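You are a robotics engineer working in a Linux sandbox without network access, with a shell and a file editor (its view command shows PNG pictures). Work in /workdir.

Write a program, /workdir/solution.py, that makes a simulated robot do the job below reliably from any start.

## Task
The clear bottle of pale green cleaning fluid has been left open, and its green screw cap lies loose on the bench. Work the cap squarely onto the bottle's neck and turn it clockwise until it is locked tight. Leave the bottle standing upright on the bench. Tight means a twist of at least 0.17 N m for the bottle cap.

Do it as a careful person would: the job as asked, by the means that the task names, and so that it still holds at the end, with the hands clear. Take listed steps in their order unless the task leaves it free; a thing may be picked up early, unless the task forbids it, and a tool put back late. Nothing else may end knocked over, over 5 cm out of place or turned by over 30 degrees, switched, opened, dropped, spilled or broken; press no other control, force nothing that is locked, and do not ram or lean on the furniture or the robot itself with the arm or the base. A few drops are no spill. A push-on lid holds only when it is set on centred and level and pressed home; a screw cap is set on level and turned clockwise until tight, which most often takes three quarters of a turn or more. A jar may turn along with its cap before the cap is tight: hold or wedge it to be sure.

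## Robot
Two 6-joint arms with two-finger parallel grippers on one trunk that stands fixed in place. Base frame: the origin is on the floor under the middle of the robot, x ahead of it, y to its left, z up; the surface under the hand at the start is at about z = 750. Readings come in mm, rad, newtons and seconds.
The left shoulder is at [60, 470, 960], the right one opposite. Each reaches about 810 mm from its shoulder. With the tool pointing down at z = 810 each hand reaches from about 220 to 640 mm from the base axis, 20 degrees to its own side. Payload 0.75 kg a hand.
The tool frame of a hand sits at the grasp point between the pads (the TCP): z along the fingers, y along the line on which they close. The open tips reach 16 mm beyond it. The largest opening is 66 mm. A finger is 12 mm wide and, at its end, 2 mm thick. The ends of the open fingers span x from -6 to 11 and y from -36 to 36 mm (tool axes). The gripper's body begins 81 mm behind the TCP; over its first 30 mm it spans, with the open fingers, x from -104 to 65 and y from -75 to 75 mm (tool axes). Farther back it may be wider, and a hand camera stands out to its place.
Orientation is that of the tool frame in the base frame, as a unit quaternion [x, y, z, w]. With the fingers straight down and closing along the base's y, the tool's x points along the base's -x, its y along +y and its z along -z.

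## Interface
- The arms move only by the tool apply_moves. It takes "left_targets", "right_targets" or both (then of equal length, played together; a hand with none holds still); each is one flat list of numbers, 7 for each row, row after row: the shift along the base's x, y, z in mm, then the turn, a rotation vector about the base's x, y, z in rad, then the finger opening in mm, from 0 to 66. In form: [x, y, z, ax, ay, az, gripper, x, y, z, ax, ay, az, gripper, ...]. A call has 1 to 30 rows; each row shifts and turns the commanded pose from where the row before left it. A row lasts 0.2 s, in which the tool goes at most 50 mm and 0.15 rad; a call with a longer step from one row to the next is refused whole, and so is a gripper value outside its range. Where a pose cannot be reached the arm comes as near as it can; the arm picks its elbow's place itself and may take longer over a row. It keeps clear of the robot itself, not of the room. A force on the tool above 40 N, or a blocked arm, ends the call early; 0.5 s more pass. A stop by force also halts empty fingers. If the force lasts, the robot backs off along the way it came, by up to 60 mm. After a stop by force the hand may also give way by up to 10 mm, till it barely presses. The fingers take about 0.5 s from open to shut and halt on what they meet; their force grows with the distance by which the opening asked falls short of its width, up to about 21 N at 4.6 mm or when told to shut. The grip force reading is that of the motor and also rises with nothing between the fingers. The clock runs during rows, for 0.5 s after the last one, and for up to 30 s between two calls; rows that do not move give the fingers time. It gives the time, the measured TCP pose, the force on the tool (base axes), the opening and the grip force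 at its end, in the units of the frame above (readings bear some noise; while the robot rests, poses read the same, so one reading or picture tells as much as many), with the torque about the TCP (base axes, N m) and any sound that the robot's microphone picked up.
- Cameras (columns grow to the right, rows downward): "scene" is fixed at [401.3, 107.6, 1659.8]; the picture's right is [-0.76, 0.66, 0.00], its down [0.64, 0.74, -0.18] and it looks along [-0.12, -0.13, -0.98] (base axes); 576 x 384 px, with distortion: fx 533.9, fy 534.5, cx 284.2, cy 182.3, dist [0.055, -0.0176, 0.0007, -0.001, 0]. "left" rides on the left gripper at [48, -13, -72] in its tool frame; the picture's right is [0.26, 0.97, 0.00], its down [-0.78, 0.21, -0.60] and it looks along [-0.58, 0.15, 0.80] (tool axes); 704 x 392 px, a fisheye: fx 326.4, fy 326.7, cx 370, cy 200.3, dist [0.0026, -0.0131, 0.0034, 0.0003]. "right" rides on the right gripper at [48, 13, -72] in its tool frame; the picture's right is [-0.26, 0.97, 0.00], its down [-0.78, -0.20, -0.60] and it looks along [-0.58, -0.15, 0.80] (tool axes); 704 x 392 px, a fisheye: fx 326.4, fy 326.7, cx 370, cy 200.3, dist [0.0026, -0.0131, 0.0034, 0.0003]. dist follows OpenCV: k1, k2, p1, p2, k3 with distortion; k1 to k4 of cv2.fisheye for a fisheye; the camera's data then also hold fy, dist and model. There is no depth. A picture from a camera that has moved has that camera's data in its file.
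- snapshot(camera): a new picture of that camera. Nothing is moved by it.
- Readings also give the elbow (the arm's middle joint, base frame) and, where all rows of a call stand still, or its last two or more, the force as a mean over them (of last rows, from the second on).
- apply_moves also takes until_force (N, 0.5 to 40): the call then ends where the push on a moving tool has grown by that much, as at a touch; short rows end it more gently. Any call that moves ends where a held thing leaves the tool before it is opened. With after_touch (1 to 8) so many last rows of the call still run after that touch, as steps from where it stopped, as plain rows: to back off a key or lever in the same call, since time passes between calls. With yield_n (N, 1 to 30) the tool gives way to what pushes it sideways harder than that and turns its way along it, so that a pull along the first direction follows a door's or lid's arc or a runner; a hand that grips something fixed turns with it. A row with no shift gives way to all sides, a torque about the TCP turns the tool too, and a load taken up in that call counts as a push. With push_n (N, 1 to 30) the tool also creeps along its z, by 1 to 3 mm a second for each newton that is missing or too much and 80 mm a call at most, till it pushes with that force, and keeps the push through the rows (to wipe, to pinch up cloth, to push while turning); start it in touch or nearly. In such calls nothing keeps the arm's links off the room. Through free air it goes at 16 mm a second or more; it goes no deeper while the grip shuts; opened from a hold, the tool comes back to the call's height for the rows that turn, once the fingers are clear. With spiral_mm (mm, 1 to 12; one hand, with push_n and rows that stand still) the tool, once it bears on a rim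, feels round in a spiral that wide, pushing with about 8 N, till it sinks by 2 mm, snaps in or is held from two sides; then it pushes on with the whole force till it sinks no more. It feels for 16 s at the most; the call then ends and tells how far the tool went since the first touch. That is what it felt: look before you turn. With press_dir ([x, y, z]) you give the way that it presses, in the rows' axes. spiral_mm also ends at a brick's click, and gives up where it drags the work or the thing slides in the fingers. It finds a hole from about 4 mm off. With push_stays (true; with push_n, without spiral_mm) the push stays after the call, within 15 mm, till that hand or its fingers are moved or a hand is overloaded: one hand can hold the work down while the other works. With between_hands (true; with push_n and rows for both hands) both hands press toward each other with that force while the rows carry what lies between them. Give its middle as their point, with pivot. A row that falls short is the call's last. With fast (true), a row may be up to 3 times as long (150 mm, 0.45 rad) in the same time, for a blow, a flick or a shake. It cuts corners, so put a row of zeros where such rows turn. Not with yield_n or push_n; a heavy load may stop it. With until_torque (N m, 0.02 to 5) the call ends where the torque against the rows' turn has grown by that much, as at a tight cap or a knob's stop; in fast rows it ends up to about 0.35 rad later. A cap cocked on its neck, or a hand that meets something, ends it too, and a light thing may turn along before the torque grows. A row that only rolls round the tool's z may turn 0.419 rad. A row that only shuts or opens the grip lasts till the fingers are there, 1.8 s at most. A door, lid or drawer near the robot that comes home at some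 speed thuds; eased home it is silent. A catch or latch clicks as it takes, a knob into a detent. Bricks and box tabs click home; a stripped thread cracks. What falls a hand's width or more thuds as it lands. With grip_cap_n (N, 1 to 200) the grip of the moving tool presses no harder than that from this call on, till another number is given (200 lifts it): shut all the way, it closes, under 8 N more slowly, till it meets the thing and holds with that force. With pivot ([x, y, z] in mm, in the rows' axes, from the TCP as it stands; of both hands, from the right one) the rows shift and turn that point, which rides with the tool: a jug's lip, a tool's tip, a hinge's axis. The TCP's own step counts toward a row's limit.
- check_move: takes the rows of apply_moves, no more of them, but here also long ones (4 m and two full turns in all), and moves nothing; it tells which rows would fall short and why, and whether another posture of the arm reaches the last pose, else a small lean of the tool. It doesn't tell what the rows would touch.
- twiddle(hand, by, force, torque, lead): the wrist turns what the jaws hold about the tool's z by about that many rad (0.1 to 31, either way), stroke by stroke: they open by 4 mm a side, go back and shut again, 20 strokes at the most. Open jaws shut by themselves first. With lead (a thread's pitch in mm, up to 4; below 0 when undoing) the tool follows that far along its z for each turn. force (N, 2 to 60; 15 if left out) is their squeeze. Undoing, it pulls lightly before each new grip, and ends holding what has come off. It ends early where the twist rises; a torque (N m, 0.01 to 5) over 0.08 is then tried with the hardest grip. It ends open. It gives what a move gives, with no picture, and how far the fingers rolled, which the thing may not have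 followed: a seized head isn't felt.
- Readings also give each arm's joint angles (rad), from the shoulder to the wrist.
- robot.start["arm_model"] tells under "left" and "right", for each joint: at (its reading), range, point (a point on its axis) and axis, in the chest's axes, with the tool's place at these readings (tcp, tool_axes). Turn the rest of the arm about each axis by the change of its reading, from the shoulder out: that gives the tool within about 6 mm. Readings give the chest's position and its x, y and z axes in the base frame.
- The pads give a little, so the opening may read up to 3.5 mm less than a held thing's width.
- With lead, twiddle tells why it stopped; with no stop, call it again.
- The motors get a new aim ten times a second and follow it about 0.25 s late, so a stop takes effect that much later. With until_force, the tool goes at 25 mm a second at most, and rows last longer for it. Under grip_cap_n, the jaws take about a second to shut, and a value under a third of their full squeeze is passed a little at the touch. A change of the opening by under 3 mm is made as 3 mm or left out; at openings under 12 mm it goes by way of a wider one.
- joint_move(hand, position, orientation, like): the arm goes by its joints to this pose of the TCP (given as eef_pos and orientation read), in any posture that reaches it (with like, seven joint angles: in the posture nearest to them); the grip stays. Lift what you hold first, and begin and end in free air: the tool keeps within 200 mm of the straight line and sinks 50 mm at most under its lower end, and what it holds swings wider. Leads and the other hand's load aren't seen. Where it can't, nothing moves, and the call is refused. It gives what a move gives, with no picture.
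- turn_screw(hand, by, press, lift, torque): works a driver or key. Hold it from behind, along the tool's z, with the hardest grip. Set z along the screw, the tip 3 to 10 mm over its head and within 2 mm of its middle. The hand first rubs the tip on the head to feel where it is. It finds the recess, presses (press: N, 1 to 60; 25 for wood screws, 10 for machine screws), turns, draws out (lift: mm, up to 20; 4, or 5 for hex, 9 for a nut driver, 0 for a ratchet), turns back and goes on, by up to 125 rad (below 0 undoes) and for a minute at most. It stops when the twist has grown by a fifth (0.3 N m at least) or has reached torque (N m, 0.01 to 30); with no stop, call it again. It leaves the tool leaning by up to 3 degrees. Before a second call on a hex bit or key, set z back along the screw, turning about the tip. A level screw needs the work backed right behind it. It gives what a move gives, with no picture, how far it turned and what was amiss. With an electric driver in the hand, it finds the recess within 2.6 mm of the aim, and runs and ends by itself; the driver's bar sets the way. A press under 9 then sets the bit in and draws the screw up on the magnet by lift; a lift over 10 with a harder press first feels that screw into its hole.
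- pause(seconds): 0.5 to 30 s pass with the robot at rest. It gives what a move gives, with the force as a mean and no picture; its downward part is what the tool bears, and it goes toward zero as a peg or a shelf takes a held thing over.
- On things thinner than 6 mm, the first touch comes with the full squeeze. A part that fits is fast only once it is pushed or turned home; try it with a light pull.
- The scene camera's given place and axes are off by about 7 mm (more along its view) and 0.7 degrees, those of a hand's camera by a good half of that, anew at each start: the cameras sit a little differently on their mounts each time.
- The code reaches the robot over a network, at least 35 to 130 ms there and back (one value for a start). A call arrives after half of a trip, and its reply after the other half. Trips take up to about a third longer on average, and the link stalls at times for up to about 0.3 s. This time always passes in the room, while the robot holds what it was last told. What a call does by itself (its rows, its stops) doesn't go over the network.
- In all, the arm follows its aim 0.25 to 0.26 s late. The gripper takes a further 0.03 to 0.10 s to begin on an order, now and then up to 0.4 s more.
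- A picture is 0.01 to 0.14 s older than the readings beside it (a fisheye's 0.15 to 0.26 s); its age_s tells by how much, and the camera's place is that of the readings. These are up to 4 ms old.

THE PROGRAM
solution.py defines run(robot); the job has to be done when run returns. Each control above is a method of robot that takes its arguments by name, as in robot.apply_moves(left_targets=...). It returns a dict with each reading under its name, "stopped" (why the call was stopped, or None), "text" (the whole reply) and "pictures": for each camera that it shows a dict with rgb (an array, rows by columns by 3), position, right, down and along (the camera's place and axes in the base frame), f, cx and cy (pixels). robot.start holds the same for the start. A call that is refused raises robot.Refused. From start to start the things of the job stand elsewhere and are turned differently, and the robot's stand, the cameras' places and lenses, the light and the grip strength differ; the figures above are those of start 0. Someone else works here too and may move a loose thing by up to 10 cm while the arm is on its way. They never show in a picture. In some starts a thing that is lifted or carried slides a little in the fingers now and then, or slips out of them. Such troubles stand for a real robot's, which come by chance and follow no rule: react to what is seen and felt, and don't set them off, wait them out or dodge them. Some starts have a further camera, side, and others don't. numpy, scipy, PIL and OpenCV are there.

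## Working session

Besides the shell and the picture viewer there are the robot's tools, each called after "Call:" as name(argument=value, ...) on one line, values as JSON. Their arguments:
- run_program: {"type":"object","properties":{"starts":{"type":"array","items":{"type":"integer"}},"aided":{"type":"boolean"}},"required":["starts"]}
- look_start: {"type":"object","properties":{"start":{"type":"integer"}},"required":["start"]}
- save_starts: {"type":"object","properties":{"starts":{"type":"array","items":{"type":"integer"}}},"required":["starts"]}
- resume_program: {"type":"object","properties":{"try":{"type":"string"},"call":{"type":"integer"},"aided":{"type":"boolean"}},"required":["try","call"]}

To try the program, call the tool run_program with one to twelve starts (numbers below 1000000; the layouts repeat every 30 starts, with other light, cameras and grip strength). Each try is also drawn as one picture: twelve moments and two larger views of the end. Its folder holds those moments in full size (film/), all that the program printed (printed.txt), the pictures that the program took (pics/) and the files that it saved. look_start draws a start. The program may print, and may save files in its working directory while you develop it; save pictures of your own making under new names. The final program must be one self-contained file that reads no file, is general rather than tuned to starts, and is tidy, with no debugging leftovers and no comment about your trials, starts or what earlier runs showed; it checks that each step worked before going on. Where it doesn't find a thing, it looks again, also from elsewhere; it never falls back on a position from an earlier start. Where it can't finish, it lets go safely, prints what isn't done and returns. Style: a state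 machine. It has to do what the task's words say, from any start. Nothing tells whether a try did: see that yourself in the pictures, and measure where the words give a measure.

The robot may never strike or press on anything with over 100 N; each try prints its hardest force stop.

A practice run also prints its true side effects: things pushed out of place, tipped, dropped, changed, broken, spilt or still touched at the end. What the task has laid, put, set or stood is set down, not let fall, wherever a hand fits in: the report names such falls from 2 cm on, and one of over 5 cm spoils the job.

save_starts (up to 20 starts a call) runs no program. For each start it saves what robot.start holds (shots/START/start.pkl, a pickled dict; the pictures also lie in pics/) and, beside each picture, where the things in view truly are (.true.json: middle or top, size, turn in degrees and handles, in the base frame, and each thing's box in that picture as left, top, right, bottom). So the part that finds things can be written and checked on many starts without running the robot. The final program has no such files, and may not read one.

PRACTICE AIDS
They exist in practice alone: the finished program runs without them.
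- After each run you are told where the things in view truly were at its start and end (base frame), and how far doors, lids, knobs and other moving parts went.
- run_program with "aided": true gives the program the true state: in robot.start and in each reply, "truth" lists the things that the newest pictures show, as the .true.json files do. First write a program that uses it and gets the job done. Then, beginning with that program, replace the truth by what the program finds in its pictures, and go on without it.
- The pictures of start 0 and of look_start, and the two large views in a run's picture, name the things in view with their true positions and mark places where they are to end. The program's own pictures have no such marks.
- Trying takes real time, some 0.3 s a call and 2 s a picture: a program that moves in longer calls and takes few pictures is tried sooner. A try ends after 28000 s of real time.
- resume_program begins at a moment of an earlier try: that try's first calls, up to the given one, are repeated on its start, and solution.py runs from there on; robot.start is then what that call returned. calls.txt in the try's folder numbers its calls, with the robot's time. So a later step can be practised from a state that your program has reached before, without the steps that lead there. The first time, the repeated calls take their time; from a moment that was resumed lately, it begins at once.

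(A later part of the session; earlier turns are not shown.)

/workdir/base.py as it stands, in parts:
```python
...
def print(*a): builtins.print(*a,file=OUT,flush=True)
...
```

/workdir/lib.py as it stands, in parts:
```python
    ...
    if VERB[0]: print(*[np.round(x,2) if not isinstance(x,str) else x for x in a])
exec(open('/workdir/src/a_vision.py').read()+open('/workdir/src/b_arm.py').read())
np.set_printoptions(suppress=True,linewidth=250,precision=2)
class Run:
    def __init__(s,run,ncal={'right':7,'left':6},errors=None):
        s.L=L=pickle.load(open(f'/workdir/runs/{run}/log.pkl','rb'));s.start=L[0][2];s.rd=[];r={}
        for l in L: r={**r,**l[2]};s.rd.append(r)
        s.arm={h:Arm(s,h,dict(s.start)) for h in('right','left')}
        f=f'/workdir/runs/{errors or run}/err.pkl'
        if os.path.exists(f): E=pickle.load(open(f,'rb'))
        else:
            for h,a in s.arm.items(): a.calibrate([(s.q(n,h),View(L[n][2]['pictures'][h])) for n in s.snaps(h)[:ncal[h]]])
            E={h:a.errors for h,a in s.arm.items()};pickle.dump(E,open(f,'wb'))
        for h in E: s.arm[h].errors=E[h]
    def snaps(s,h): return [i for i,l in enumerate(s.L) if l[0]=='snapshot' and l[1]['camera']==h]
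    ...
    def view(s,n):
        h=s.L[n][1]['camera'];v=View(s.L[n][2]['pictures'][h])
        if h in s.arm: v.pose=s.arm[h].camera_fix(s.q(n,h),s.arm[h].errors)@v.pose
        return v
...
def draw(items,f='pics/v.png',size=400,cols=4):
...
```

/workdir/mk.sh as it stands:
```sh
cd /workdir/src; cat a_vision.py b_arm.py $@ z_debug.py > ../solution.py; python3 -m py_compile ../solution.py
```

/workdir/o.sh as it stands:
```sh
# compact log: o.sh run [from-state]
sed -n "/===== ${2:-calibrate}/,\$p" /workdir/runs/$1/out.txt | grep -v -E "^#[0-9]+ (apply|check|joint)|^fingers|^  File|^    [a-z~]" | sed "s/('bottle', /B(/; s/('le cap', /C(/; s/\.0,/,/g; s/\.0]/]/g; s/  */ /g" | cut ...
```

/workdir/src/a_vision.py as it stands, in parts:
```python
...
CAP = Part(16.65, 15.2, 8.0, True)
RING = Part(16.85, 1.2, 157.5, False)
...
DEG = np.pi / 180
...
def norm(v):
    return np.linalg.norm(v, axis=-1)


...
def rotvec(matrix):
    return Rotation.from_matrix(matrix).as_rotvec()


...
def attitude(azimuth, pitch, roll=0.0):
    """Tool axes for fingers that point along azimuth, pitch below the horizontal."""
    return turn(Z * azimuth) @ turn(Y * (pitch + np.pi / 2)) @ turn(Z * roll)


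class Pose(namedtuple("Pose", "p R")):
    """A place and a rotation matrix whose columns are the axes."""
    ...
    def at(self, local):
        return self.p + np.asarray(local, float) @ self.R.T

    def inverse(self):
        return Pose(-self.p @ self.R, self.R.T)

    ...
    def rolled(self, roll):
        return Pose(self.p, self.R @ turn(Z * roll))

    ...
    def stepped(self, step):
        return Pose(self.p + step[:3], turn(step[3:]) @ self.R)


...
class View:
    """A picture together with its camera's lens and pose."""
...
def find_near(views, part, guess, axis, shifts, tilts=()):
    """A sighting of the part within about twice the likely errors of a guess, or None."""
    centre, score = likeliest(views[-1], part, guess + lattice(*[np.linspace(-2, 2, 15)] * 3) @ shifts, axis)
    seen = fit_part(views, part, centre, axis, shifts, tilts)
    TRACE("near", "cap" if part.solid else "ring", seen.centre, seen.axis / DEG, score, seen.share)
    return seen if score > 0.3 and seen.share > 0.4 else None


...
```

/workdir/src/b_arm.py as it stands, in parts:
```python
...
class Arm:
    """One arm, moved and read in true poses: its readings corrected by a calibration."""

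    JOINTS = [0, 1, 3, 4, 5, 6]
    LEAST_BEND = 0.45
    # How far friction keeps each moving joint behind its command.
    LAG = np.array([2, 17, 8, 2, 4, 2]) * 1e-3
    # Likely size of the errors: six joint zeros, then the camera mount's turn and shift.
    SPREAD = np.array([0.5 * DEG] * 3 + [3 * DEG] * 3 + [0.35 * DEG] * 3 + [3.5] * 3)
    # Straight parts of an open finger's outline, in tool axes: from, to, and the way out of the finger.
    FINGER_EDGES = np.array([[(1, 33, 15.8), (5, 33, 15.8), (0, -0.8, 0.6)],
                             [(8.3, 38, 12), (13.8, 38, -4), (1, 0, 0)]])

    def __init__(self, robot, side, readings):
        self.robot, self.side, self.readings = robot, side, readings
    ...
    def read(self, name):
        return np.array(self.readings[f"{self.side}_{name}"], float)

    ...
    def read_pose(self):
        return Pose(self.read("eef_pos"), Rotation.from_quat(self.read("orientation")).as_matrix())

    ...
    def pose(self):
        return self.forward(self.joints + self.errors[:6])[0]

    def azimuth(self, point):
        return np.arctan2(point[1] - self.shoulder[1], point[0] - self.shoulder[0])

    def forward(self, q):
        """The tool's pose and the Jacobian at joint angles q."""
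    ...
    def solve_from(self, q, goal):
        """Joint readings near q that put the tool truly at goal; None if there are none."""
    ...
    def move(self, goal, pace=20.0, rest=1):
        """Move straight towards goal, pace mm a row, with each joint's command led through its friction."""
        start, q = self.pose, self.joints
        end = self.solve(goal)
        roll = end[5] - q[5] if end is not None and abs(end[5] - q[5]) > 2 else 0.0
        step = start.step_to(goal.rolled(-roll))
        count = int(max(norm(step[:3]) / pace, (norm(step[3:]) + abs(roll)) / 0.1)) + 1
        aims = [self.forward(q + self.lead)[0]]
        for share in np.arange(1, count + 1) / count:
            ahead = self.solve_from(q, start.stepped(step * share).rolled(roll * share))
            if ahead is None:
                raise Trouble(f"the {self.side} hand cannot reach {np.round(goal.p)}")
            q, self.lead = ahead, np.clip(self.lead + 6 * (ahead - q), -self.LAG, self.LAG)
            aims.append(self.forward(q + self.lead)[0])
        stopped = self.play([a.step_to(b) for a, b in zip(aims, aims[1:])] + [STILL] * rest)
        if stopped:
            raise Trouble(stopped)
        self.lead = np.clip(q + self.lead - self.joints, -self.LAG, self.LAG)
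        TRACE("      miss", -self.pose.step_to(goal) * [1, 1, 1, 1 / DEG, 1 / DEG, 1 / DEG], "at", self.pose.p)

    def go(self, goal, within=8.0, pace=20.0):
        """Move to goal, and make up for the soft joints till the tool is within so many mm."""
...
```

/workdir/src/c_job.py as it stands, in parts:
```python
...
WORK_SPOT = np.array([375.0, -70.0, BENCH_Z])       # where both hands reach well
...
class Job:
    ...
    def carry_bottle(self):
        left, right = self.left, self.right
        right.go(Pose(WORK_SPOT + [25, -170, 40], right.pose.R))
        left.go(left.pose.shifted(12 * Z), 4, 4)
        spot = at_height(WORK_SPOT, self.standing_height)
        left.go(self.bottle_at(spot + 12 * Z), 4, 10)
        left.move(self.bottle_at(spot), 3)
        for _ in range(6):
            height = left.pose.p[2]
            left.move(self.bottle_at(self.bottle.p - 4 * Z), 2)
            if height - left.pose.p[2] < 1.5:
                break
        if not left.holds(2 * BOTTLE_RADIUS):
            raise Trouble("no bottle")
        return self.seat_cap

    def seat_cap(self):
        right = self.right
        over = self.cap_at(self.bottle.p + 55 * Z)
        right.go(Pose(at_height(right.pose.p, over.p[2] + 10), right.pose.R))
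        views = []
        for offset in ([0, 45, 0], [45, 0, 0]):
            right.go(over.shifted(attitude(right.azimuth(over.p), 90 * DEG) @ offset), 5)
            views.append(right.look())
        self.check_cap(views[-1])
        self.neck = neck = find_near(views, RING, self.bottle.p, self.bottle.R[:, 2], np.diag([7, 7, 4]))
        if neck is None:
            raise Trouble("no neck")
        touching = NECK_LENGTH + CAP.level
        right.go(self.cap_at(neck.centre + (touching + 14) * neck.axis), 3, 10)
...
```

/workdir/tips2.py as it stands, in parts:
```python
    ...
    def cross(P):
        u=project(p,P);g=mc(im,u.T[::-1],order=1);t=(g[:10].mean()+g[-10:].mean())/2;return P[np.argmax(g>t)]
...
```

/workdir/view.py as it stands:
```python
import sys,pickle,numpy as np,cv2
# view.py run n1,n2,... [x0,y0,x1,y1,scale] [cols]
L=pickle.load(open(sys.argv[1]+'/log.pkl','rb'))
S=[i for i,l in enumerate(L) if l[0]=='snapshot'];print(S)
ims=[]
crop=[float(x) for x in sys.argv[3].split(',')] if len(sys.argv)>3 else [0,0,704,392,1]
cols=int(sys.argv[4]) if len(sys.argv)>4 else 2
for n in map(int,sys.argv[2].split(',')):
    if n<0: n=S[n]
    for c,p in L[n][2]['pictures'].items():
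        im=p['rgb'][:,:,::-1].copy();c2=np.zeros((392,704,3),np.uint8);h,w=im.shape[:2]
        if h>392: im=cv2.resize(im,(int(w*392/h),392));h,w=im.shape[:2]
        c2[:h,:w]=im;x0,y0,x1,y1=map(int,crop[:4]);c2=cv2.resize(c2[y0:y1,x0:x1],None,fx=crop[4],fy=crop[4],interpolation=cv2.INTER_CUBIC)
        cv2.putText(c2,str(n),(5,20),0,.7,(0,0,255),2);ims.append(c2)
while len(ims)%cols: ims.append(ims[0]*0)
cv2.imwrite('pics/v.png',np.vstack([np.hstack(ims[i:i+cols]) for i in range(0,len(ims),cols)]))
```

View /workdir/pics/v.png

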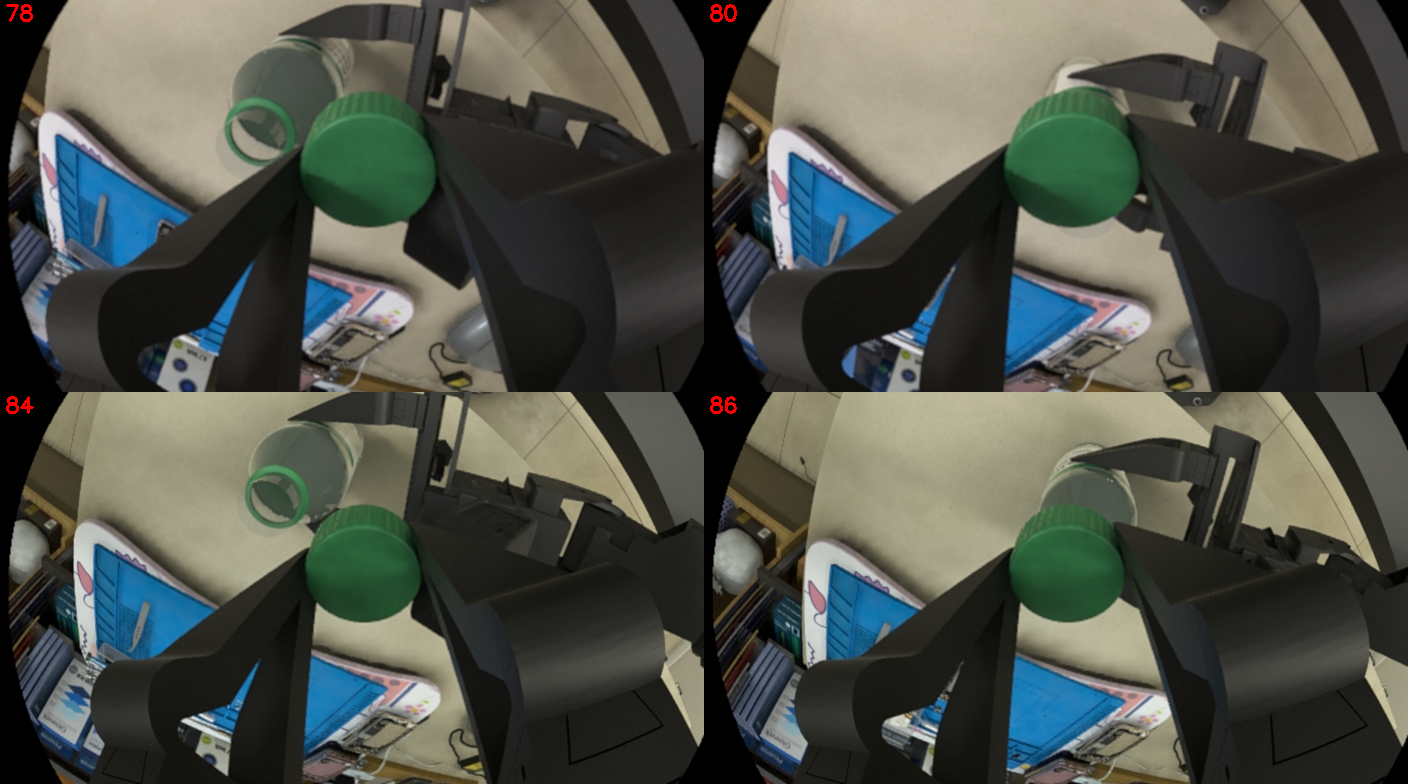

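```bash
cd /workdir && python3 - <<'E'
s=open('src/b_arm.py').read()
s=s.replace('''        aims = [self.forward(q + self.lead)[0]]
''','''        lag = self.LAG * [1, norm((start.at(-100 * Z) - self.shoulder)[:2]) / 500, 1, 1, 1, 1]
        path, aims = [q], [self.forward(q + self.lead)[0]]
''').replace('''            ahead = self.solve_from(q, start.stepped(step * share).rolled(roll * share))
            if ahead is None:''','''            q = self.solve_from(q, start.stepped(step * share).rolled(roll * share))
            if q is None:''').replace('''            q, self.lead = ahead, np.clip(self.lead + 6 * (ahead - q), -self.LAG, self.LAG)
''','''            self.lead = np.clip(self.lead + 6 * (q - path[-1]), -lag, lag)
            path.append(q)
''').replace('''        self.lead = np.clip(q + self.lead - self.joints, -self.LAG, self.LAG)
''','''        nudged = np.ptp(path, axis=0) < 0.01
        self.lead = np.clip(self.lead + nudged * (q - self.joints + 4 * (self.joints - path[0])), -lag, lag)
''').replace('[2, 17, 8, 2, 4, 2]','[2, 21, 8, 2, 3, 2]').replace('behind its command.','behind its command (the shoulder at a reach of 500 mm).')
open('src/b_arm.py','w').write(s)
s=open('src/c_job.py').read()
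s=s.replace("([0, 45, 0], [45, 0, 0])","([-5, -48, 0], [-5, 48, 0])").replace("right.go(Pose(WORK_SPOT + [25, -170, 40], right.pose.R))","aside = WORK_SPOT + [25, -170, 40]\n        right.go(Pose(aside, attitude(right.azimuth(aside), 90 * DEG)), 12)")
open('src/c_job.py','w').write(s)
E
sh mk.sh c_job.py; sh o.sh 013_start6 grip_bottle | grep -v miss; sh o.sh 013_start5 pick_cap | grep -v miss; grep -h "^cal " runs/013*/out.txt
```

```text
===== grip_bottle
#29 snap left B([345, 71, 839], -27, 0) C([420, -50, 758], -90, 0)
found ring [555.06 417.27 905.97] 0.49 0.33
#30 snap scene B([345, 71, 839], -27, 0) C([420, -50, 758], -90, 0)
scene ring [350. 80. 907.5] 0.99
#32 snap left B([345, 71, 839], -27, 0) C([420, -50, 758], -90, 0)
found ring [352.81 73.39 909.34] 0.82 0.78
#38 snap left B([345, 71, 839], -27, 0) C([420, -50, 758], -90, 0)
near ring [350.14 76.81 909.57] [ 0. 0. 57.3] 0.75 0.6
===== pick_cap
#49 snap right B([345, 71, 839], -26, 0) C([420, -50, 758], -90, 0)
found cap [423.28 -50.09 757.18] 1. 1.
attitude 90 0 31.92
#54 snap right B([345, 70, 839], -26, 0) C([420, -50, 758], -90, 0)
found cap [423.34 -50.48 759.69] 1. 1.
#57 snap right B([345, 70, 839], -26, 0) C([420, -50, 758], -90, 0)
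found cap [423.16 -50.36 760.42] 1. 0.97
#64 snap right B([346, 70, 839], -26, 0) C([420, -50, 758], -90, 0)
found cap [423.02 -50.37 760.47] 1. 1.
expected [ 0.7 -0. 9.66] [ 0.17 0.09 -57.3 ]
#73 snap right B([346, 70, 839], -26, 0) C([423, -47, 782], -90, 1)
near cap [425.55 -47.18 784.57] [-0.19 -0.33 57.29] 1. 0.89
in hand [ 0.56 -0.22 9.57] [ -0.12 0.09 -57.3 ]
===== carry_bottle
===== seat_cap
#84 snap right B([368, -77, 840], -33, 3) C([341, -45, 978], -70, 1)
#86 snap right B([368, -77, 840], -33, 3) C([348, -106, 977], -70, 1)
near cap [ 349.87 -106.31 978.17] [-0.53 -0.5 57.29] 1. 0.83
in hand [ 0.06 -0.64 10.01] [ 0.43 0.09 -57.29]
near ring [372.71 -55.69 927.57] [-0.29 0.46 57.29] 0.24 0.03
Traceback (most recent call last):
<run_path>.Trouble: no neck

cpu 9.62
===== pick_cap
#42 snap right B([497, 122, 839], 133, 0) C([470, 0, 758], -90, 0)
found cap [460.53 10.27 757.19] 1. 1.
attitude 56 0 21.39
#45 snap right B([498, 122, 839], 133, 0) C([470, 0, 758], -90, 0)
found cap [459.89 6.68 759.57] 1. 1.
#50 snap right B([498, 122, 839], 133, 0) C([470, 0, 758], -90, 0)
found cap [458.84 6.36 760.52] 1. 1.
#53 snap right B([498, 122, 839], 133, 0) C([470, 0, 758], -90, 0)
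found cap [458.64 6.14 760.38] 1. 1.
expected [4.09 0. 9.78] [-32.23 0.21 -47.37]
#63 snap right B([499, 121, 839], 133, 0) C([476, -7, 778], -88, 4)
near cap [465.42 -0.23 780.03] [-0.75 -1.28 57.28] 1. 0.9
in hand [ 3.09 -0.32 9.94] [-30.92 0.21 -48.23]
===== carry_bottle
Traceback (most recent call last):
<run_path>.Trouble: the right hand cannot reach [ 400. -240. 790.]

cpu 9.72
cal right [-0.    0.03  0.28 -0.99 -0.67 -1.8   0.67 -0.23  0.35] [-5.74 -1.78  6.  ] doubt [0.5  0.18 0.17 0.06 0.07 0.18] 1938 0.22
cal left [ 0.    0.41  0.36 -0.59  0.31 -0.71  0.2  -0.16 -0.13] [-3.94  0.55  0.86] doubt [0.5  0.24 0.14 0.07 0.06 0.19] 1777 0.2
cal right [-0.   -0.21 -0.26  2.15  2.55 -1.28 -0.3  -0.18  0.17] [-4.16  3.48 -2.47] doubt [0.5  0.22 0.22 0.08 0.08 0.19] 1286 0.24
cal left [ 0.    0.17 -0.51  2.41  0.25 -3.29 -0.35  0.09  0.06] [ 5.86 -3.18 -4.75] doubt [0.5  0.27 0.17 0.09 0.07 0.21] 1414 0.23
cal right [-0.   -0.18 -0.08 -0.16 -0.09 -0.2   0.37 -0.05  0.56] [ 2.39  2.03 -2.63] doubt [0.5  0.19 0.18 0.06 0.08 0.2 ] 1588 0.2
cal left [-0.   -0.02  0.35 -2.02 -1.24  2.8  -0.31 -0.03 -0.43] [ 3.79 -0.46 -5.59] doubt [0.5  0.23 0.15 0.07 0.06 0.21] 1725 0.19
```

Call:
run_program(starts=[10,5,6], aided=true)

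```text
start 10: the program ran to its end; ended at 189 s after 118 calls; force stops 0; side effects: none; picture: runs/014_start10/film.png
truly, at the start (base frame, mm): cleaning fluid bottle middle [435.0, 100.0, 839.0], turned -113.0 degrees; bottle cap middle [420.0, -100.0, 758.0], turned -90.0 degrees; fan rotor middle [547.0, 360.0, 1156.0], turned to -0.2 degrees (shut 0.0, open 360.0); tilting fan head middle [547.0, 389.0, 1157.0], turned to -0.0 degrees (shut 0.0, open 30.0); speaker module middle [642.0, -127.0, 789.0], turned -88.0 degrees; opened phone middle [692.0, -106.0, 789.0], turned -88.0 degrees; table fan middle [551.0, 424.0, 935.0], turned -90.0 degrees
truly, at the end (base frame, mm): cleaning fluid bottle middle [375.0, -67.0, 839.0], turned -133.0 degrees; bottle cap middle [375.0, -67.0, 923.0], turned 4.0 degrees; speaker module middle [642.0, -127.0, 789.0], turned -88.0 degrees; speaker module middle [649.0, 156.0, 800.0], turned -85.0 degrees; speaker module middle [662.0, 151.0, 793.0], turned -81.0 degrees; opened phone middle [692.0, -106.0, 789.0], turned -88.0 degrees; logic board middle [702.0, -114.0, 788.0], turned -88.0 degrees; opened phone middle [697.0, 180.0, 800.0], turned -85.0 degrees; logic board middle [707.0, 173.0, 799.0], turned -85.0 degrees; tweezer arm middle [709.0, -236.0, 792.0], turned to 3.2 degrees (shut 0.0, open 3.0); opened phone middle [709.0, 178.0, 793.0], turned -81.0 degrees; curved tweezers middle [719.0, -239.0, 787.0], turned -5.0 degrees; mobile phone middle [710.0, 174.0, 786.0], turned -88.0 degrees; rear camera middle [753.0, -124.0, 789.0], turned -88.0 degrees; repair mat middle [750.0, -100.0, 786.0], turned -88.0 degrees; left folding leg middle [768.0, 43.0, 760.0], turned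 to 0.1 degrees (shut 0.0, open 102.0)
truly, parts that move: fan rotor turns from 0 (shut) to 360 (open) degrees: -0.2 at the start, -0.2 to -0.2 on the way, -0.2 at the end; tilting fan head turns from 0 (shut) to 30 (open) degrees: -0 at the start, -0 to -0 on the way, -0 at the end; tweezer arm turns from 0 (shut) to 3 (open) degrees: 3.2 at the start, 3.2 to 3.2 on the way, 3.2 at the end; fan dial turns from 0 (shut) to 120 (open) degrees: 0 at the start, 0 to 0 on the way, 0 at the end; cross screwdriver swivel turns from 0 (shut) to 360 (open) degrees: -1.6 at the start, -1.6 to -1.6 on the way, -1.6 at the end; lamp switch turns from -12 (shut) to 12 (open) degrees: 12 at the start, 12 to 12 on the way, 12 at the end; left folding leg turns from 0 (shut) to 102 (open) degrees: 0.1 at the start, 0.1 to 0.1 on the way, 0.1 at the end; right folding leg turns from 0 (shut) to 102 (open) degrees: 0.1 at the start, 0.1 to 0.1 on the way, 0.1 at the end

start 5: the program ran to its end; ended at 182 s after 119 calls; force stops 0; side effects: none; picture: runs/014_start5/film.png
truly, at the start (base frame, mm): cleaning fluid bottle middle [497.0, 123.0, 839.0], turned 133.0 degrees; fan rotor middle [597.0, 459.0, 1156.0], turned to -0.2 degrees (shut 0.0, open 360.0); tilting fan head middle [597.0, 489.0, 1157.0], turned to -0.0 degrees (shut 0.0, open 30.0); bottle cap middle [470.0, 0.0, 758.0], turned -90.0 degrees; fan dial middle [566.0, 531.0, 951.0], turned to 0.0 degrees (shut 0.0, open 120.0)
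truly, at the end (base frame, mm): cleaning fluid bottle middle [383.0, -66.0, 839.0], turned 112.0 degrees; bottle cap middle [383.0, -66.0, 926.0], turned -33.0 degrees; speaker module middle [692.0, -27.0, 789.0], turned -88.0 degrees; opened phone middle [742.0, -6.0, 789.0], turned -88.0 degrees; logic board middle [752.0, -14.0, 788.0], turned -88.0 degrees; curved tweezers middle [769.0, -139.0, 787.0], turned -5.0 degrees; tweezer arm middle [759.0, -136.0, 792.0], turned to 3.2 degrees (shut 0.0, open 3.0)
truly, parts that move: fan rotor turns from 0 (shut) to 360 (open) degrees: -0.2 at the start, -0.2 to -0.2 on the way, -0.2 at the end; tilting fan head turns from 0 (shut) to 30 (open) degrees: -0 at the start, -0 to -0 on the way, -0 at the end; fan dial turns from 0 (shut) to 120 (open) degrees: 0 at the start, 0 to 0 on the way, 0 at the end; tweezer arm turns from 0 (shut) to 3 (open) degrees: 3.2 at the start, 3.2 to 3.2 on the way, 3.2 at the end; lamp switch turns from -12 (shut) to 12 (open) degrees: 12 at the start, 12 to 12 on the way, 12 at the end; left folding leg turns from 0 (shut) to 102 (open) degrees: 0.1 at the start, 0.1 to 0.1 on the way, 0.1 at the end; right folding leg turns from 0 (shut) to 102 (open) degrees: 0.1 at the start, 0.1 to 0.1 on the way, 0.1 at the end; flat screwdriver swivel turns from 0 (shut) to 360 (open) degrees: 0 at the start, 0 to 0 on the way, 0 at the end

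start 6: the program ran to its end; ended at 189 s after 129 calls; force stops 0; side effects: none; picture: runs/014_start6/film.png
truly, at the start (base frame, mm): cleaning fluid bottle middle [345.0, 71.0, 839.0], turned -27.0 degrees; bottle cap middle [420.0, -50.0, 758.0], turned -90.0 degrees; fan rotor middle [547.0, 410.0, 1156.0], turned to -0.2 degrees (shut 0.0, open 360.0); tilting fan head middle [547.0, 439.0, 1157.0], turned to -0.0 degrees (shut 0.0, open 30.0); speaker module middle [642.0, -77.0, 789.0], turned -88.0 degrees; fan dial middle [516.0, 481.0, 951.0], turned to 0.0 degrees (shut 0.0, open 120.0); opened phone middle [692.0, -56.0, 789.0], turned -88.0 degrees; logic board middle [702.0, -64.0, 788.0], turned -88.0 degrees; speaker module middle [649.0, 206.0, 800.0], turned -85.0 degrees
truly, at the end (base frame, mm): cleaning fluid bottle middle [352.0, -72.0, 839.0], turned -36.0 degrees; bottle cap middle [352.0, -72.0, 923.0], turned 6.0 degrees; speaker module middle [642.0, -77.0, 789.0], turned -88.0 degrees; opened phone middle [692.0, -56.0, 789.0], turned -88.0 degrees; logic board middle [702.0, -64.0, 788.0], turned -88.0 degrees; repair mat middle [750.0, -50.0, 786.0], turned -88.0 degrees; opened phone middle [697.0, 230.0, 800.0], turned -85.0 degrees
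truly, parts that move: fan rotor turns from 0 (shut) to 360 (open) degrees: -0.2 at the start, -0.2 to -0.2 on the way, -0.2 at the end; tilting fan head turns from 0 (shut) to 30 (open) degrees: -0 at the start, -0 to -0 on the way, -0 at the end; fan dial turns from 0 (shut) to 120 (open) degrees: 0 at the start, 0 to 0 on the way, 0 at the end; tweezer arm turns from 0 (shut) to 3 (open) degrees: 3.2 at the start, 3.2 to 3.2 on the way, 3.2 at the end; lamp switch turns from -12 (shut) to 12 (open) degrees: 12 at the start, 12 to 12 on the way, 12 at the end; left folding leg turns from 0 (shut) to 102 (open) degrees: 0.1 at the start, 0.1 to 0.1 on the way, 0.1 at the end; right folding leg turns from 0 (shut) to 102 (open) degrees: 0.1 at the start, 0.1 to 0.1 on the way, 0.1 at the end; cross screwdriver swivel turns from 0 (shut) to 360 (open) degrees: -1.6 at the start, -1.6 to -1.6 on the way, -1.6 at the end
```

```bash
cd /workdir && for s in 10 5 6; do echo; sh o.sh 014_start$s seat_cap | grep -v miss; done
```

```text
===== seat_cap
#67 snap right B([377, -70, 839], -128, 0) C([414, -92, 963], -84, 0)
#69 snap right B([377, -70, 839], -128, 0) C([339, -37, 965], -84, 0)
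near cap [342.16 -38.35 966.07] [ 2.36 3.44 57.14] 1. 0.75
in hand [ 0.56 -0.02 7.29] [ -4.57 -0.26 -57.11]
near ring [380.33 -72.03 911.45] [-0.24 0.71 57.29] 1. 0.94
#78 snap right B([378, -71, 839], -128, 0) C([377, -70, 942], -84, 4)
OFFSET [ 0.09 0.35 31.21]
OFFSET [ 0.84 0.01 26.3 ]
#80 snap right B([378, -71, 839], -128, 0) C([378, -70, 937], -85, 5)
 ['the right tool went since the first touch: [-1.5, -3.3, -9.1]', 'stopped in row 10 (right hand): it sank and bears again, or is held from two sides; the commanded pose is now the measured one']
OFFSET [-1.08 -3.07 17.13]
#82 snap right B([377, -72, 839], -128, 1) C([377, -73, 928], -82, 8)
===== screw_cap
#89 snap right B([377, -72, 839], -128, 0) C([376, -72, 927], -82, 0)
near cap [380.74 -72.91 930.63] [-0.24 0.71 57.29] 0.99 0.64
#92 snap right B([377, -72, 839], -128, 0) C([376, -71, 927], -82, 0)
torques [0.07 0.04 0.1 0.1 0.08 0.08 0.05 0.01 0.07 0.01 0.1 0.07 0.09 0.07 0.2 0.33 0.4 0.91]
#111 snap right B([379, -71, 842], -132, 0) C([379, -71, 926], 4, 0)
===== let_go
#118 snap right B([375, -67, 839], -133, 0) C([375, -67, 923], 4, 0)
near cap [377.02 -69.02 924.81] [ 0. 0. 57.3] 1. 0.71
cpu 9.8

===== seat_cap
#75 snap right B([383, -67, 839], 113, 1) C([427, -104, 960], -87, 1)
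#77 snap right B([383, -68, 839], 113, 1) C([354, -43, 963], -87, 1)
near cap [342.1 -37.1 964.64] [-0.33 -0.01 57.29] 1. 0.92
in hand [ 3.54 -0.52 10.72] [-31.32 -0.37 -47.98]
near ring [369.76 -61.42 915.5 ] [-0.48 0.5 57.29] 1. 0.54
#80 snap right B([384, -68, 839], 113, 0) C([381, -67, 946], -86, 1)
OFFSET [-0.2 0.24 32.76]
OFFSET [ 0.42 -0.94 22.91]
#82 snap right B([384, -68, 839], 113, 0) C([381, -68, 936], -86, 1)
===== screw_cap
#89 snap right B([384, -68, 839], 113, 0) C([381, -69, 930], -84, 23)
near cap [370.45 -62.2 931.52] [-0.48 0.5 57.29] 1. 0.31
#94 snap right B([384, -68, 839], 113, 0) C([381, -68, 932], -84, 20)
torques [-0.04 0.03 0.03 0. 0.03 0.04 0.09 0.03 0. 0.05 0.03 0.05 0.02 0.05 0.04 0.07 0.04 0.06]
#113 snap right B([384, -69, 839], 113, 0) C([383, -69, 929], -31, 12)
===== let_go
#119 snap right B([383, -66, 839], 112, 0) C([383, -66, 926], -33, 0)
near cap [373.05 -57.97 933.94] [ 0. 0. 57.3] 1. 0.82
cpu 10.29

===== seat_cap
#76 snap right B([357, -71, 839], -38, 0) C([409, -103, 958], -87, 1)
#78 snap right B([357, -71, 839], -38, 0) C([337, -43, 958], -88, 1)
near cap [339.27 -42.76 959.92] [ 1.57 2.48 57.22] 1. 0.81
in hand [0.38 0.07 7.65] [ -2.69 -0.09 -57.23]
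near ring [359.99 -71.33 912.46] [ 0.13 0.29 57.29] 0.92 0.91
#88 snap right B([357, -72, 839], -38, 0) C([357, -72, 941], -86, 2)
OFFSET [-0.8 -0.84 30.08]
OFFSET [-0.47 -0.94 17.27]
#90 snap right B([357, -72, 839], -38, 0) C([357, -72, 928], -86, 2)
===== screw_cap
#97 snap right B([357, -72, 839], -38, 0) C([357, -72, 926], -86, 0)
near cap [359.02 -70.75 929.33] [ 0.13 0.29 57.29] 1. 0.62
#105 snap right B([357, -72, 839], -38, 0) C([357, -72, 926], -86, 0)
torques [0.03 0.09 0.1 0.1 0.04 0.08 0.08 0.05 0.01 0.09 0.09 0.03 0.08 0.06 0.39 0.43 0.56]
#123 snap right B([356, -72, 839], -38, 0) C([356, -72, 924], 3, 0)
===== let_go
#129 snap right B([352, -72, 839], -36, 0) C([352, -72, 923], 6, 0)
near cap [353.73 -70.32 929.38] [ 0. 0. 57.3] 1. 0.92
cpu 9.77
```

```bash
cd /workdir && sed -i "s/ncal={'right':7,'left':6}/ncal={'right':7,'left':7}/; s/def q(s,n,h): .*/def q(s,n,h): s.arm[h].readings=s.rd[n];return s.arm[h].joints/" lib.py && cat > t6.py <<'E'
from lib import *
items=[]
for run,ns,ring in(('014_start10',(67,69),[380,-72,911]),('014_start5',(75,77),[370,-61,914]),('014_start6',(76,78),[360,-71,912])):
    VERB[0]=0;r=Run(run);VERB[0]=1;print(run)
    for n in ns:
        v=r.view(n);s=find_near([v],RING,np.array(ring,float),Z,np.diag([5,5,5.]));items.append((v,RING,s.centre,s.axis))
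        h=r.pose(n,'right');s=find_near([v],CAP,h.at([1,0,9]),Z,h.R.T*[[4],[1],[4]],[.15*np.cross(h.R[:,1],Z)]);items.append((v,CAP,s.centre,s.axis));print('   ',h.inverse().at(s.centre),s.axis@h.R/DEG)
draw(items)
E
python3 t6.py
```

```text
014_start10
near ring [380.32 -72.3  912.15] [ 0.   0.  57.3] 1.0 0.94
near cap [416.98 -94.02 962.55] [ 0.02  0.03 57.3 ] 1.0 0.75
    [ 0.28 -0.29  8.08] [ -0.31   0.   -57.29]
near ring [380.86 -72.12 910.55] [ 0.   0.  57.3] 1.0 0.97
near cap [342.18 -38.35 966.08] [ 2.67  3.38 57.13] 1.0 0.76
    [ 0.54 -0.03  7.28] [ -4.72  -0.54 -57.1 ]
014_start5
near ring [369.63 -59.77 913.75] [ 0.   0.  57.3] 0.62 0.51
near cap [415.84 -97.9  962.35] [-0.16 -0.19 57.3 ] 1.0 0.89
    [ 3.48  0.32 10.9 ] [-31.14  -0.23 -48.09]
near ring [371.07 -61.34 914.31] [ 0.   0.  57.3] 1.0 1.0
near cap [342.06 -37.14 964.68] [-0.09 -0.12 57.3 ] 1.0 0.9
    [ 3.56 -0.51 10.65] [-31.37  -0.63 -47.94]
014_start6
near ring [360.06 -71.66 913.08] [ 0.   0.  57.3] 1.0 0.97
near cap [ 412.06 -103.44  959.62] [-0.24 -0.3  57.29] 1.0 0.93
    [-0.11 -0.51  7.95] [  0.33  -0.12 -57.29]
near ring [360.   -71.35 912.41] [ 0.   0.  57.3] 0.93 0.92
near cap [339.25 -42.78 959.97] [ 1.77  2.21 57.23] 1.0 0.79
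    [0.41 0.08 7.6 ] [ -2.6   -0.42 -57.24]
```

View /workdir/pics/v.png

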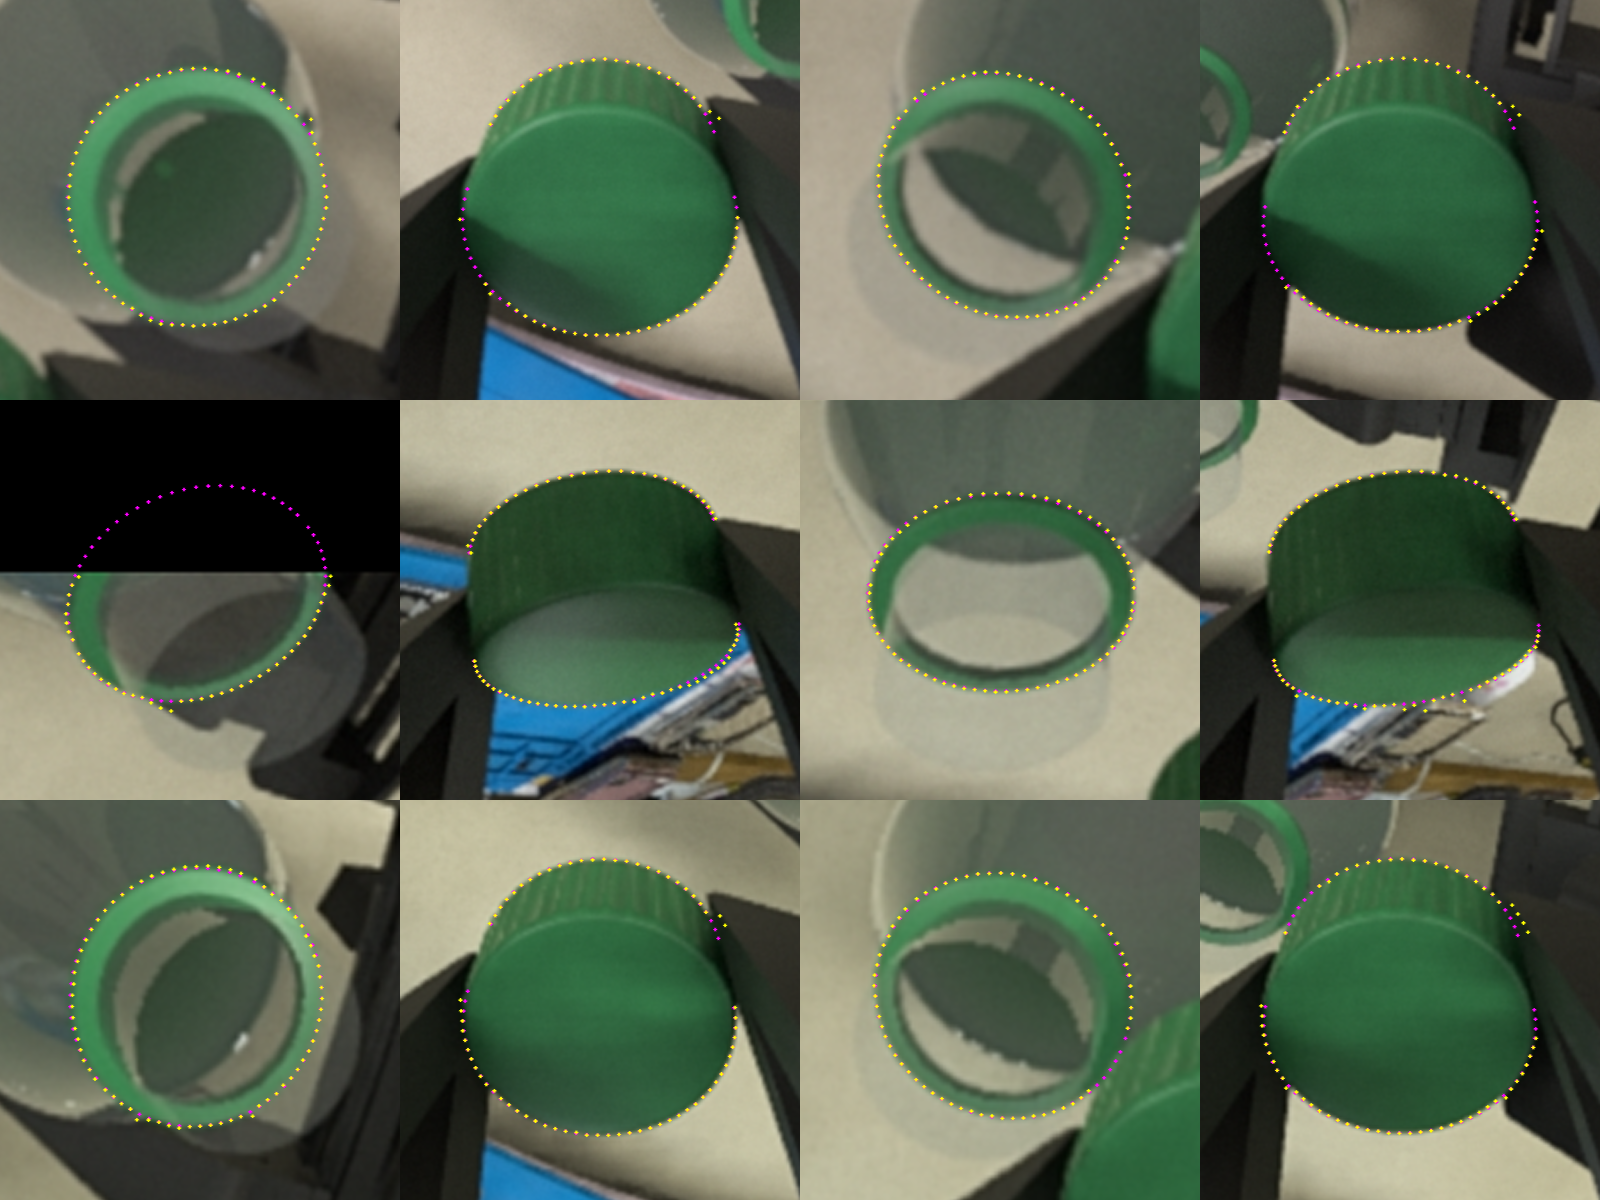

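```bash
cd /workdir && cat > t7.py <<'E'
from lib import *
r=Run('014_start5')
for n in range(69,84):
    l=r.L[n]
    if l[0]=='snapshot':
        v=View(l[2]['pictures']['right']);r.arm['right'].readings=r.rd[n];m=r.arm['right'].read_pose.inverse()@v.pose;print(n,'mount',m.p,rotvec(m.R)/DEG,l[2]['pictures']['right']['age_s'])
    else: print(n,l[2]['t'],l[2]['left_eef_pos'],l[2]['left_wrist_force'],l[2]['right_eef_pos'])
print(l[2].keys())
for n in r.snaps('right'):
    v=View(r.L[n][2]['pictures']['right']);r.arm['right'].readings=r.rd[n];m=r.arm['right'].read_pose.inverse()@v.pose;print(n,m.p,end='; ')
E
python3 t7.py; sed -n '/===== carry/,/===== seat/p' runs/014_start6/out.txt | cut -c1-170;  sed -n '/===== let_go/,$p' runs/014_start6/out.txt | cut -c1-170
```

```text
69 93.9 [491.0, 111.1, 839.5] [-3.0, 2.0, -15.2] [406.3, -242.5, 787.5]
70 99.3 [371.6, -70.7, 840.9] [-9.7, 15.3, 4.2] [405.8, -243.1, 786.3]
71 101.1 [371.4, -73.5, 828.1] [-7.7, 14.2, 6.7] [405.7, -243.3, 786.1]
72 102.5 [371.5, -74.3, 828.0] [-7.8, 14.0, 6.0] [405.6, -243.5, 785.8]
73 105.3 [371.7, -74.8, 828.0] [-5.5, 10.8, 6.4] [413.5, -240.1, 983.0]
74 107.8 [371.6, -75.0, 828.2] [-4.5, 9.0, 5.4] [422.0, -99.5, 974.4]
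75 mount [ 48.53  12.5  -72.13] [-26.01 -33.11 100.82] 0.256
76 109.7 [371.7, -75.1, 828.1] [-4.6, 8.7, 5.7] [346.0, -35.1, 977.4]
77 mount [ 48.57  12.19 -72.14] [-25.81 -33.44 100.81] 0.241
78 111.7 [371.7, -75.3, 828.1] [-2.6, 7.5, 5.2] [373.3, -59.7, 969.0]
79 113.1 [371.8, -75.4, 828.1] [-3.0, 6.2, 4.6] [374.1, -60.4, 960.7]
80 mount [ 48.61  12.15 -72.47] [-25.86 -33.29 100.81] 0.24
81 115.6 [372.1, -75.4, 828.0] [-3.2, 5.8, 4.2] [374.4, -61.3, 950.9]
82 mount [ 48.68  12.53 -72.17] [-25.85 -33.37 100.79] 0.229
83 117.3 [372.1, -75.5, 828.0] [-1.7, 4.2, 3.8] [372.9, -61.0, 947.5]
dict_keys(['stopped', 'text', 't', 'left_eef_pos', 'left_orientation', 'left_wrist_force', 'left_mean force', 'left_moment', 'left_width', 'left_grasp_force', 'left_joint angles', 'left_elbow', 'right_eef_pos', 'right_orientation', 'right_wrist_force', 'right_mean force', 'right_moment', 'right_width', 'right_grasp_force', 'right_joint angles', 'right_elbow', "right joints allow a turn about the tool's z of", 'chest position', 'chest axes', 'truth'])
2 [ 48.04  12.54 -72.02]; 4 [ 47.8   12.36 -72.35]; 6 [ 48.45  12.27 -72.22]; 8 [ 48.35  12.07 -72.08]; 10 [ 48.34  12.57 -72.11]; 12 [ 47.84  12.77 -72.29]; 14 [ 48.27  12.28 -72.26]; 42 [ 48.    12.41 -72.27]; 45 [ 48.36  11.81 -72.07]; 48 [ 48.63  12.28 -72.19]; 55 [ 48.82  12.69 -72.26]; 65 [ 48.25  12.12 -72.18]; 75 [ 48.53  12.5  -72.13]; 77 [ 48.57  12.19 -72.14]; 80 [ 48.61  12.15 -72.47]; 82 [ 48.68  12.53 -72.17]; 89 [ 48.14  13.23 -72.33]; 94 [ 48.32  13.2  -72.5 ]; 113 [ 47.96  13.11 -72.5 ]; 119 [ 48.    13.16 -72.06]; ===== carry_bottle
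#63 apply r 11r [-28.7 -194.1 -7.5] [-0.4 0.5 -15.1] > [395.9 -239.0 799.3] q7 0.01 F [11.7 7.7 -5.8] M [-0.17 0.34 -0.1] w 32.5 26.9 t 84.2 
      miss [-2.32  1.96 10.48  0.42 -0.45 -0.01] at [ 397.68 -238.04  800.48]
#64 apply l 5r [-1.0 1.1 23.4] [-0.8 -0.5 -0.0] > [350.7 85.6 826.4] q7 -0.05 F [4.1 -6.8 -20.0] M [-0.39 -0.26 0.07] w 62.9 26.8 t 85.8 
      miss [-4.09  4.03 -9.65  1.07  1.05 -0.4 ] at [346.11  82.3  828.7 ]
#65 apply l 4r [6.5 -9.4 15.3] [-2.0 -1.9 0.3] > [354.6 80.3 835.3] q7 -0.07 F [0.1 2.7 -14.8] M [0.3 0.18 -0.11] w 62.9 27.1 t 87.2 
      miss [-0.14 -1.24 -0.72  0.26 -0.18  0.07] at [350.07  77.03 837.63]
#66 apply l 16r [19.2 -142.5 -17.0] [1.0 2.1 -6.8] > [383.7 -66.4 842.9] q7 -0.04 F [-5.7 11.8 8.2] M [0.2 0.07 -0.08] w 62.1 26.9 t 91.6 
      miss [ 6.25 -0.89  6.51 -1.37 -0.86  0.12] at [380.18 -68.42 844.66]
#67 apply l 2r [-7.8 4.1 -5.5] [1.6 1.0 -0.0] > [382.4 -65.3 842.7] q7 -0.06 F [7.9 -8.9 1.6] M [-0.27 -0.35 0.04] w 62.1 26.6 t 92.7 
      miss [ 5.08  0.21  6.36 -0.91 -0.82  0.49] at [379.   -67.32 844.5 ]
#68 apply l 2r [-6.9 1.9 -20.0] [1.9 1.5 -0.6] > [382.6 -64.5 842.4] q7 -0.07 F [7.8 -1.4 12.5] M [0.26 -0.28 -0.03] w 61.9 26.7 t 93.7 
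      miss [ 5.38  1.02  6.05 -0.37 -0.59  0.65] at [379.31 -66.52 844.2 ]
#69 apply l 2r [-7.2 1.3 -19.4] [1.4 1.3 -0.7] > [379.2 -65.9 840.6] q7 -0.06 F [6.7 0.6 21.8] M [0.3 -0.29 0.14] w 61.6 25.2 t 94.7 
      miss [ 1.9  -0.37  4.23 -0.4  -0.49  0.06] at [375.83 -67.9  842.38]
#70 apply l 2r [-2.1 0.9 -5.3] [0.7 0.7 -0.0] > [378.7 -65.9 840.0] q7 -0.05 F [1.3 9.3 23.4] M [-0.31 -0.76 0.18] w 61.6 25.2 t 95.8 
      miss [ 1.39 -0.37  3.61 -0.18 -0.4  -0.16] at [375.32 -67.9  841.76]
#71 apply l 7r [1.6 -3.6 -8.7] [-0.9 -0.2 0.4] > [373.1 -71.0 824.1] q7 -0.04 F [-1.5 11.2 26.0] M [0.4 0.12 -0.05] w 59.3 25.4 t 98.3 
      miss [-4.28 -5.47 -0.22 -0.82  0.81  0.05] at [369.65 -73.   825.92]
#72 apply l 4r [2.9 2.3 -4.0] [1.0 -1.1 -0.5] > [373.0 -71.4 822.7] q7 -0.04 F [-2.5 10.5 23.9] M [-0.16 -0.11 -0.04] w 59.3 24.9 t 99.8 
      miss [-1.38 -1.59  2.55 -0.34  0.05 -0.31] at [369.46 -73.39 824.48]
===== seat_cap
===== let_go
#125 apply r 9r [0.8 1.1 64.5] [0.4 -0.3 0.3] > [364.8 -70.0 1001.2] q7 1.96 F [-2.1 -1.2 -7.2] M [0.35 -0.15 0.0] w 48.4 0.1 t 182.7 
      miss [ 4.71  3.34  4.83  0.24 -0.27 -0.12] at [ 365.61  -69.42 1002.78]
#126 apply l 2r [-2.2 -0.6 0.2] [0.2 0.4 0.2] > [372.3 -72.5 819.6] q7 -0.05 F [6.7 -2.7 19.5] M [0.21 0.06 -0.16] w 59. 24.7 t 183.7 
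      miss [ 0.11  0.01  0.21 -0.08 -0.    0.  ] at [368.79 -74.49 821.39]
#127 apply l 4r [0.0 0.0 0.0] [0.0 0.0 0.0] > [361.2 -63.7 784.0] q7 -0.05 F [2.4 -1.4 3.8] M [-0.39 -0.22 0.07] w 66. 0.1 t 185.4 
#128 apply l 16r [-30.5 59.8 19.0] [-1.4 -1.2 0.3] > [325.3 1.2 781.0] q7 -0.04 F [6.7 -10.0 -12.3] M [0.43 0.26 0.0] w 66. 0. t 189.2 
      miss [-2.89  3.26 -2.73  0.56  0.59 -0.32] at [321.04  -1.28 783.03]
#129 snap right ('bottle', [352.0, -72.0, 839.0], -36.0, 0) ('le cap', [352.0, -72.0, 923.0], 6.0, 0)
near cap [353.73 -70.32 929.38] [ 0.   0.  57.3] 1. 0.92
cpu 9.77
```

```bash
cd /workdir && python3 view.py runs/006_start10 1,5,11,30
```

```text
[1, 3, 5, 7, 9, 11, 15, 18, 20, 22, 30]
```

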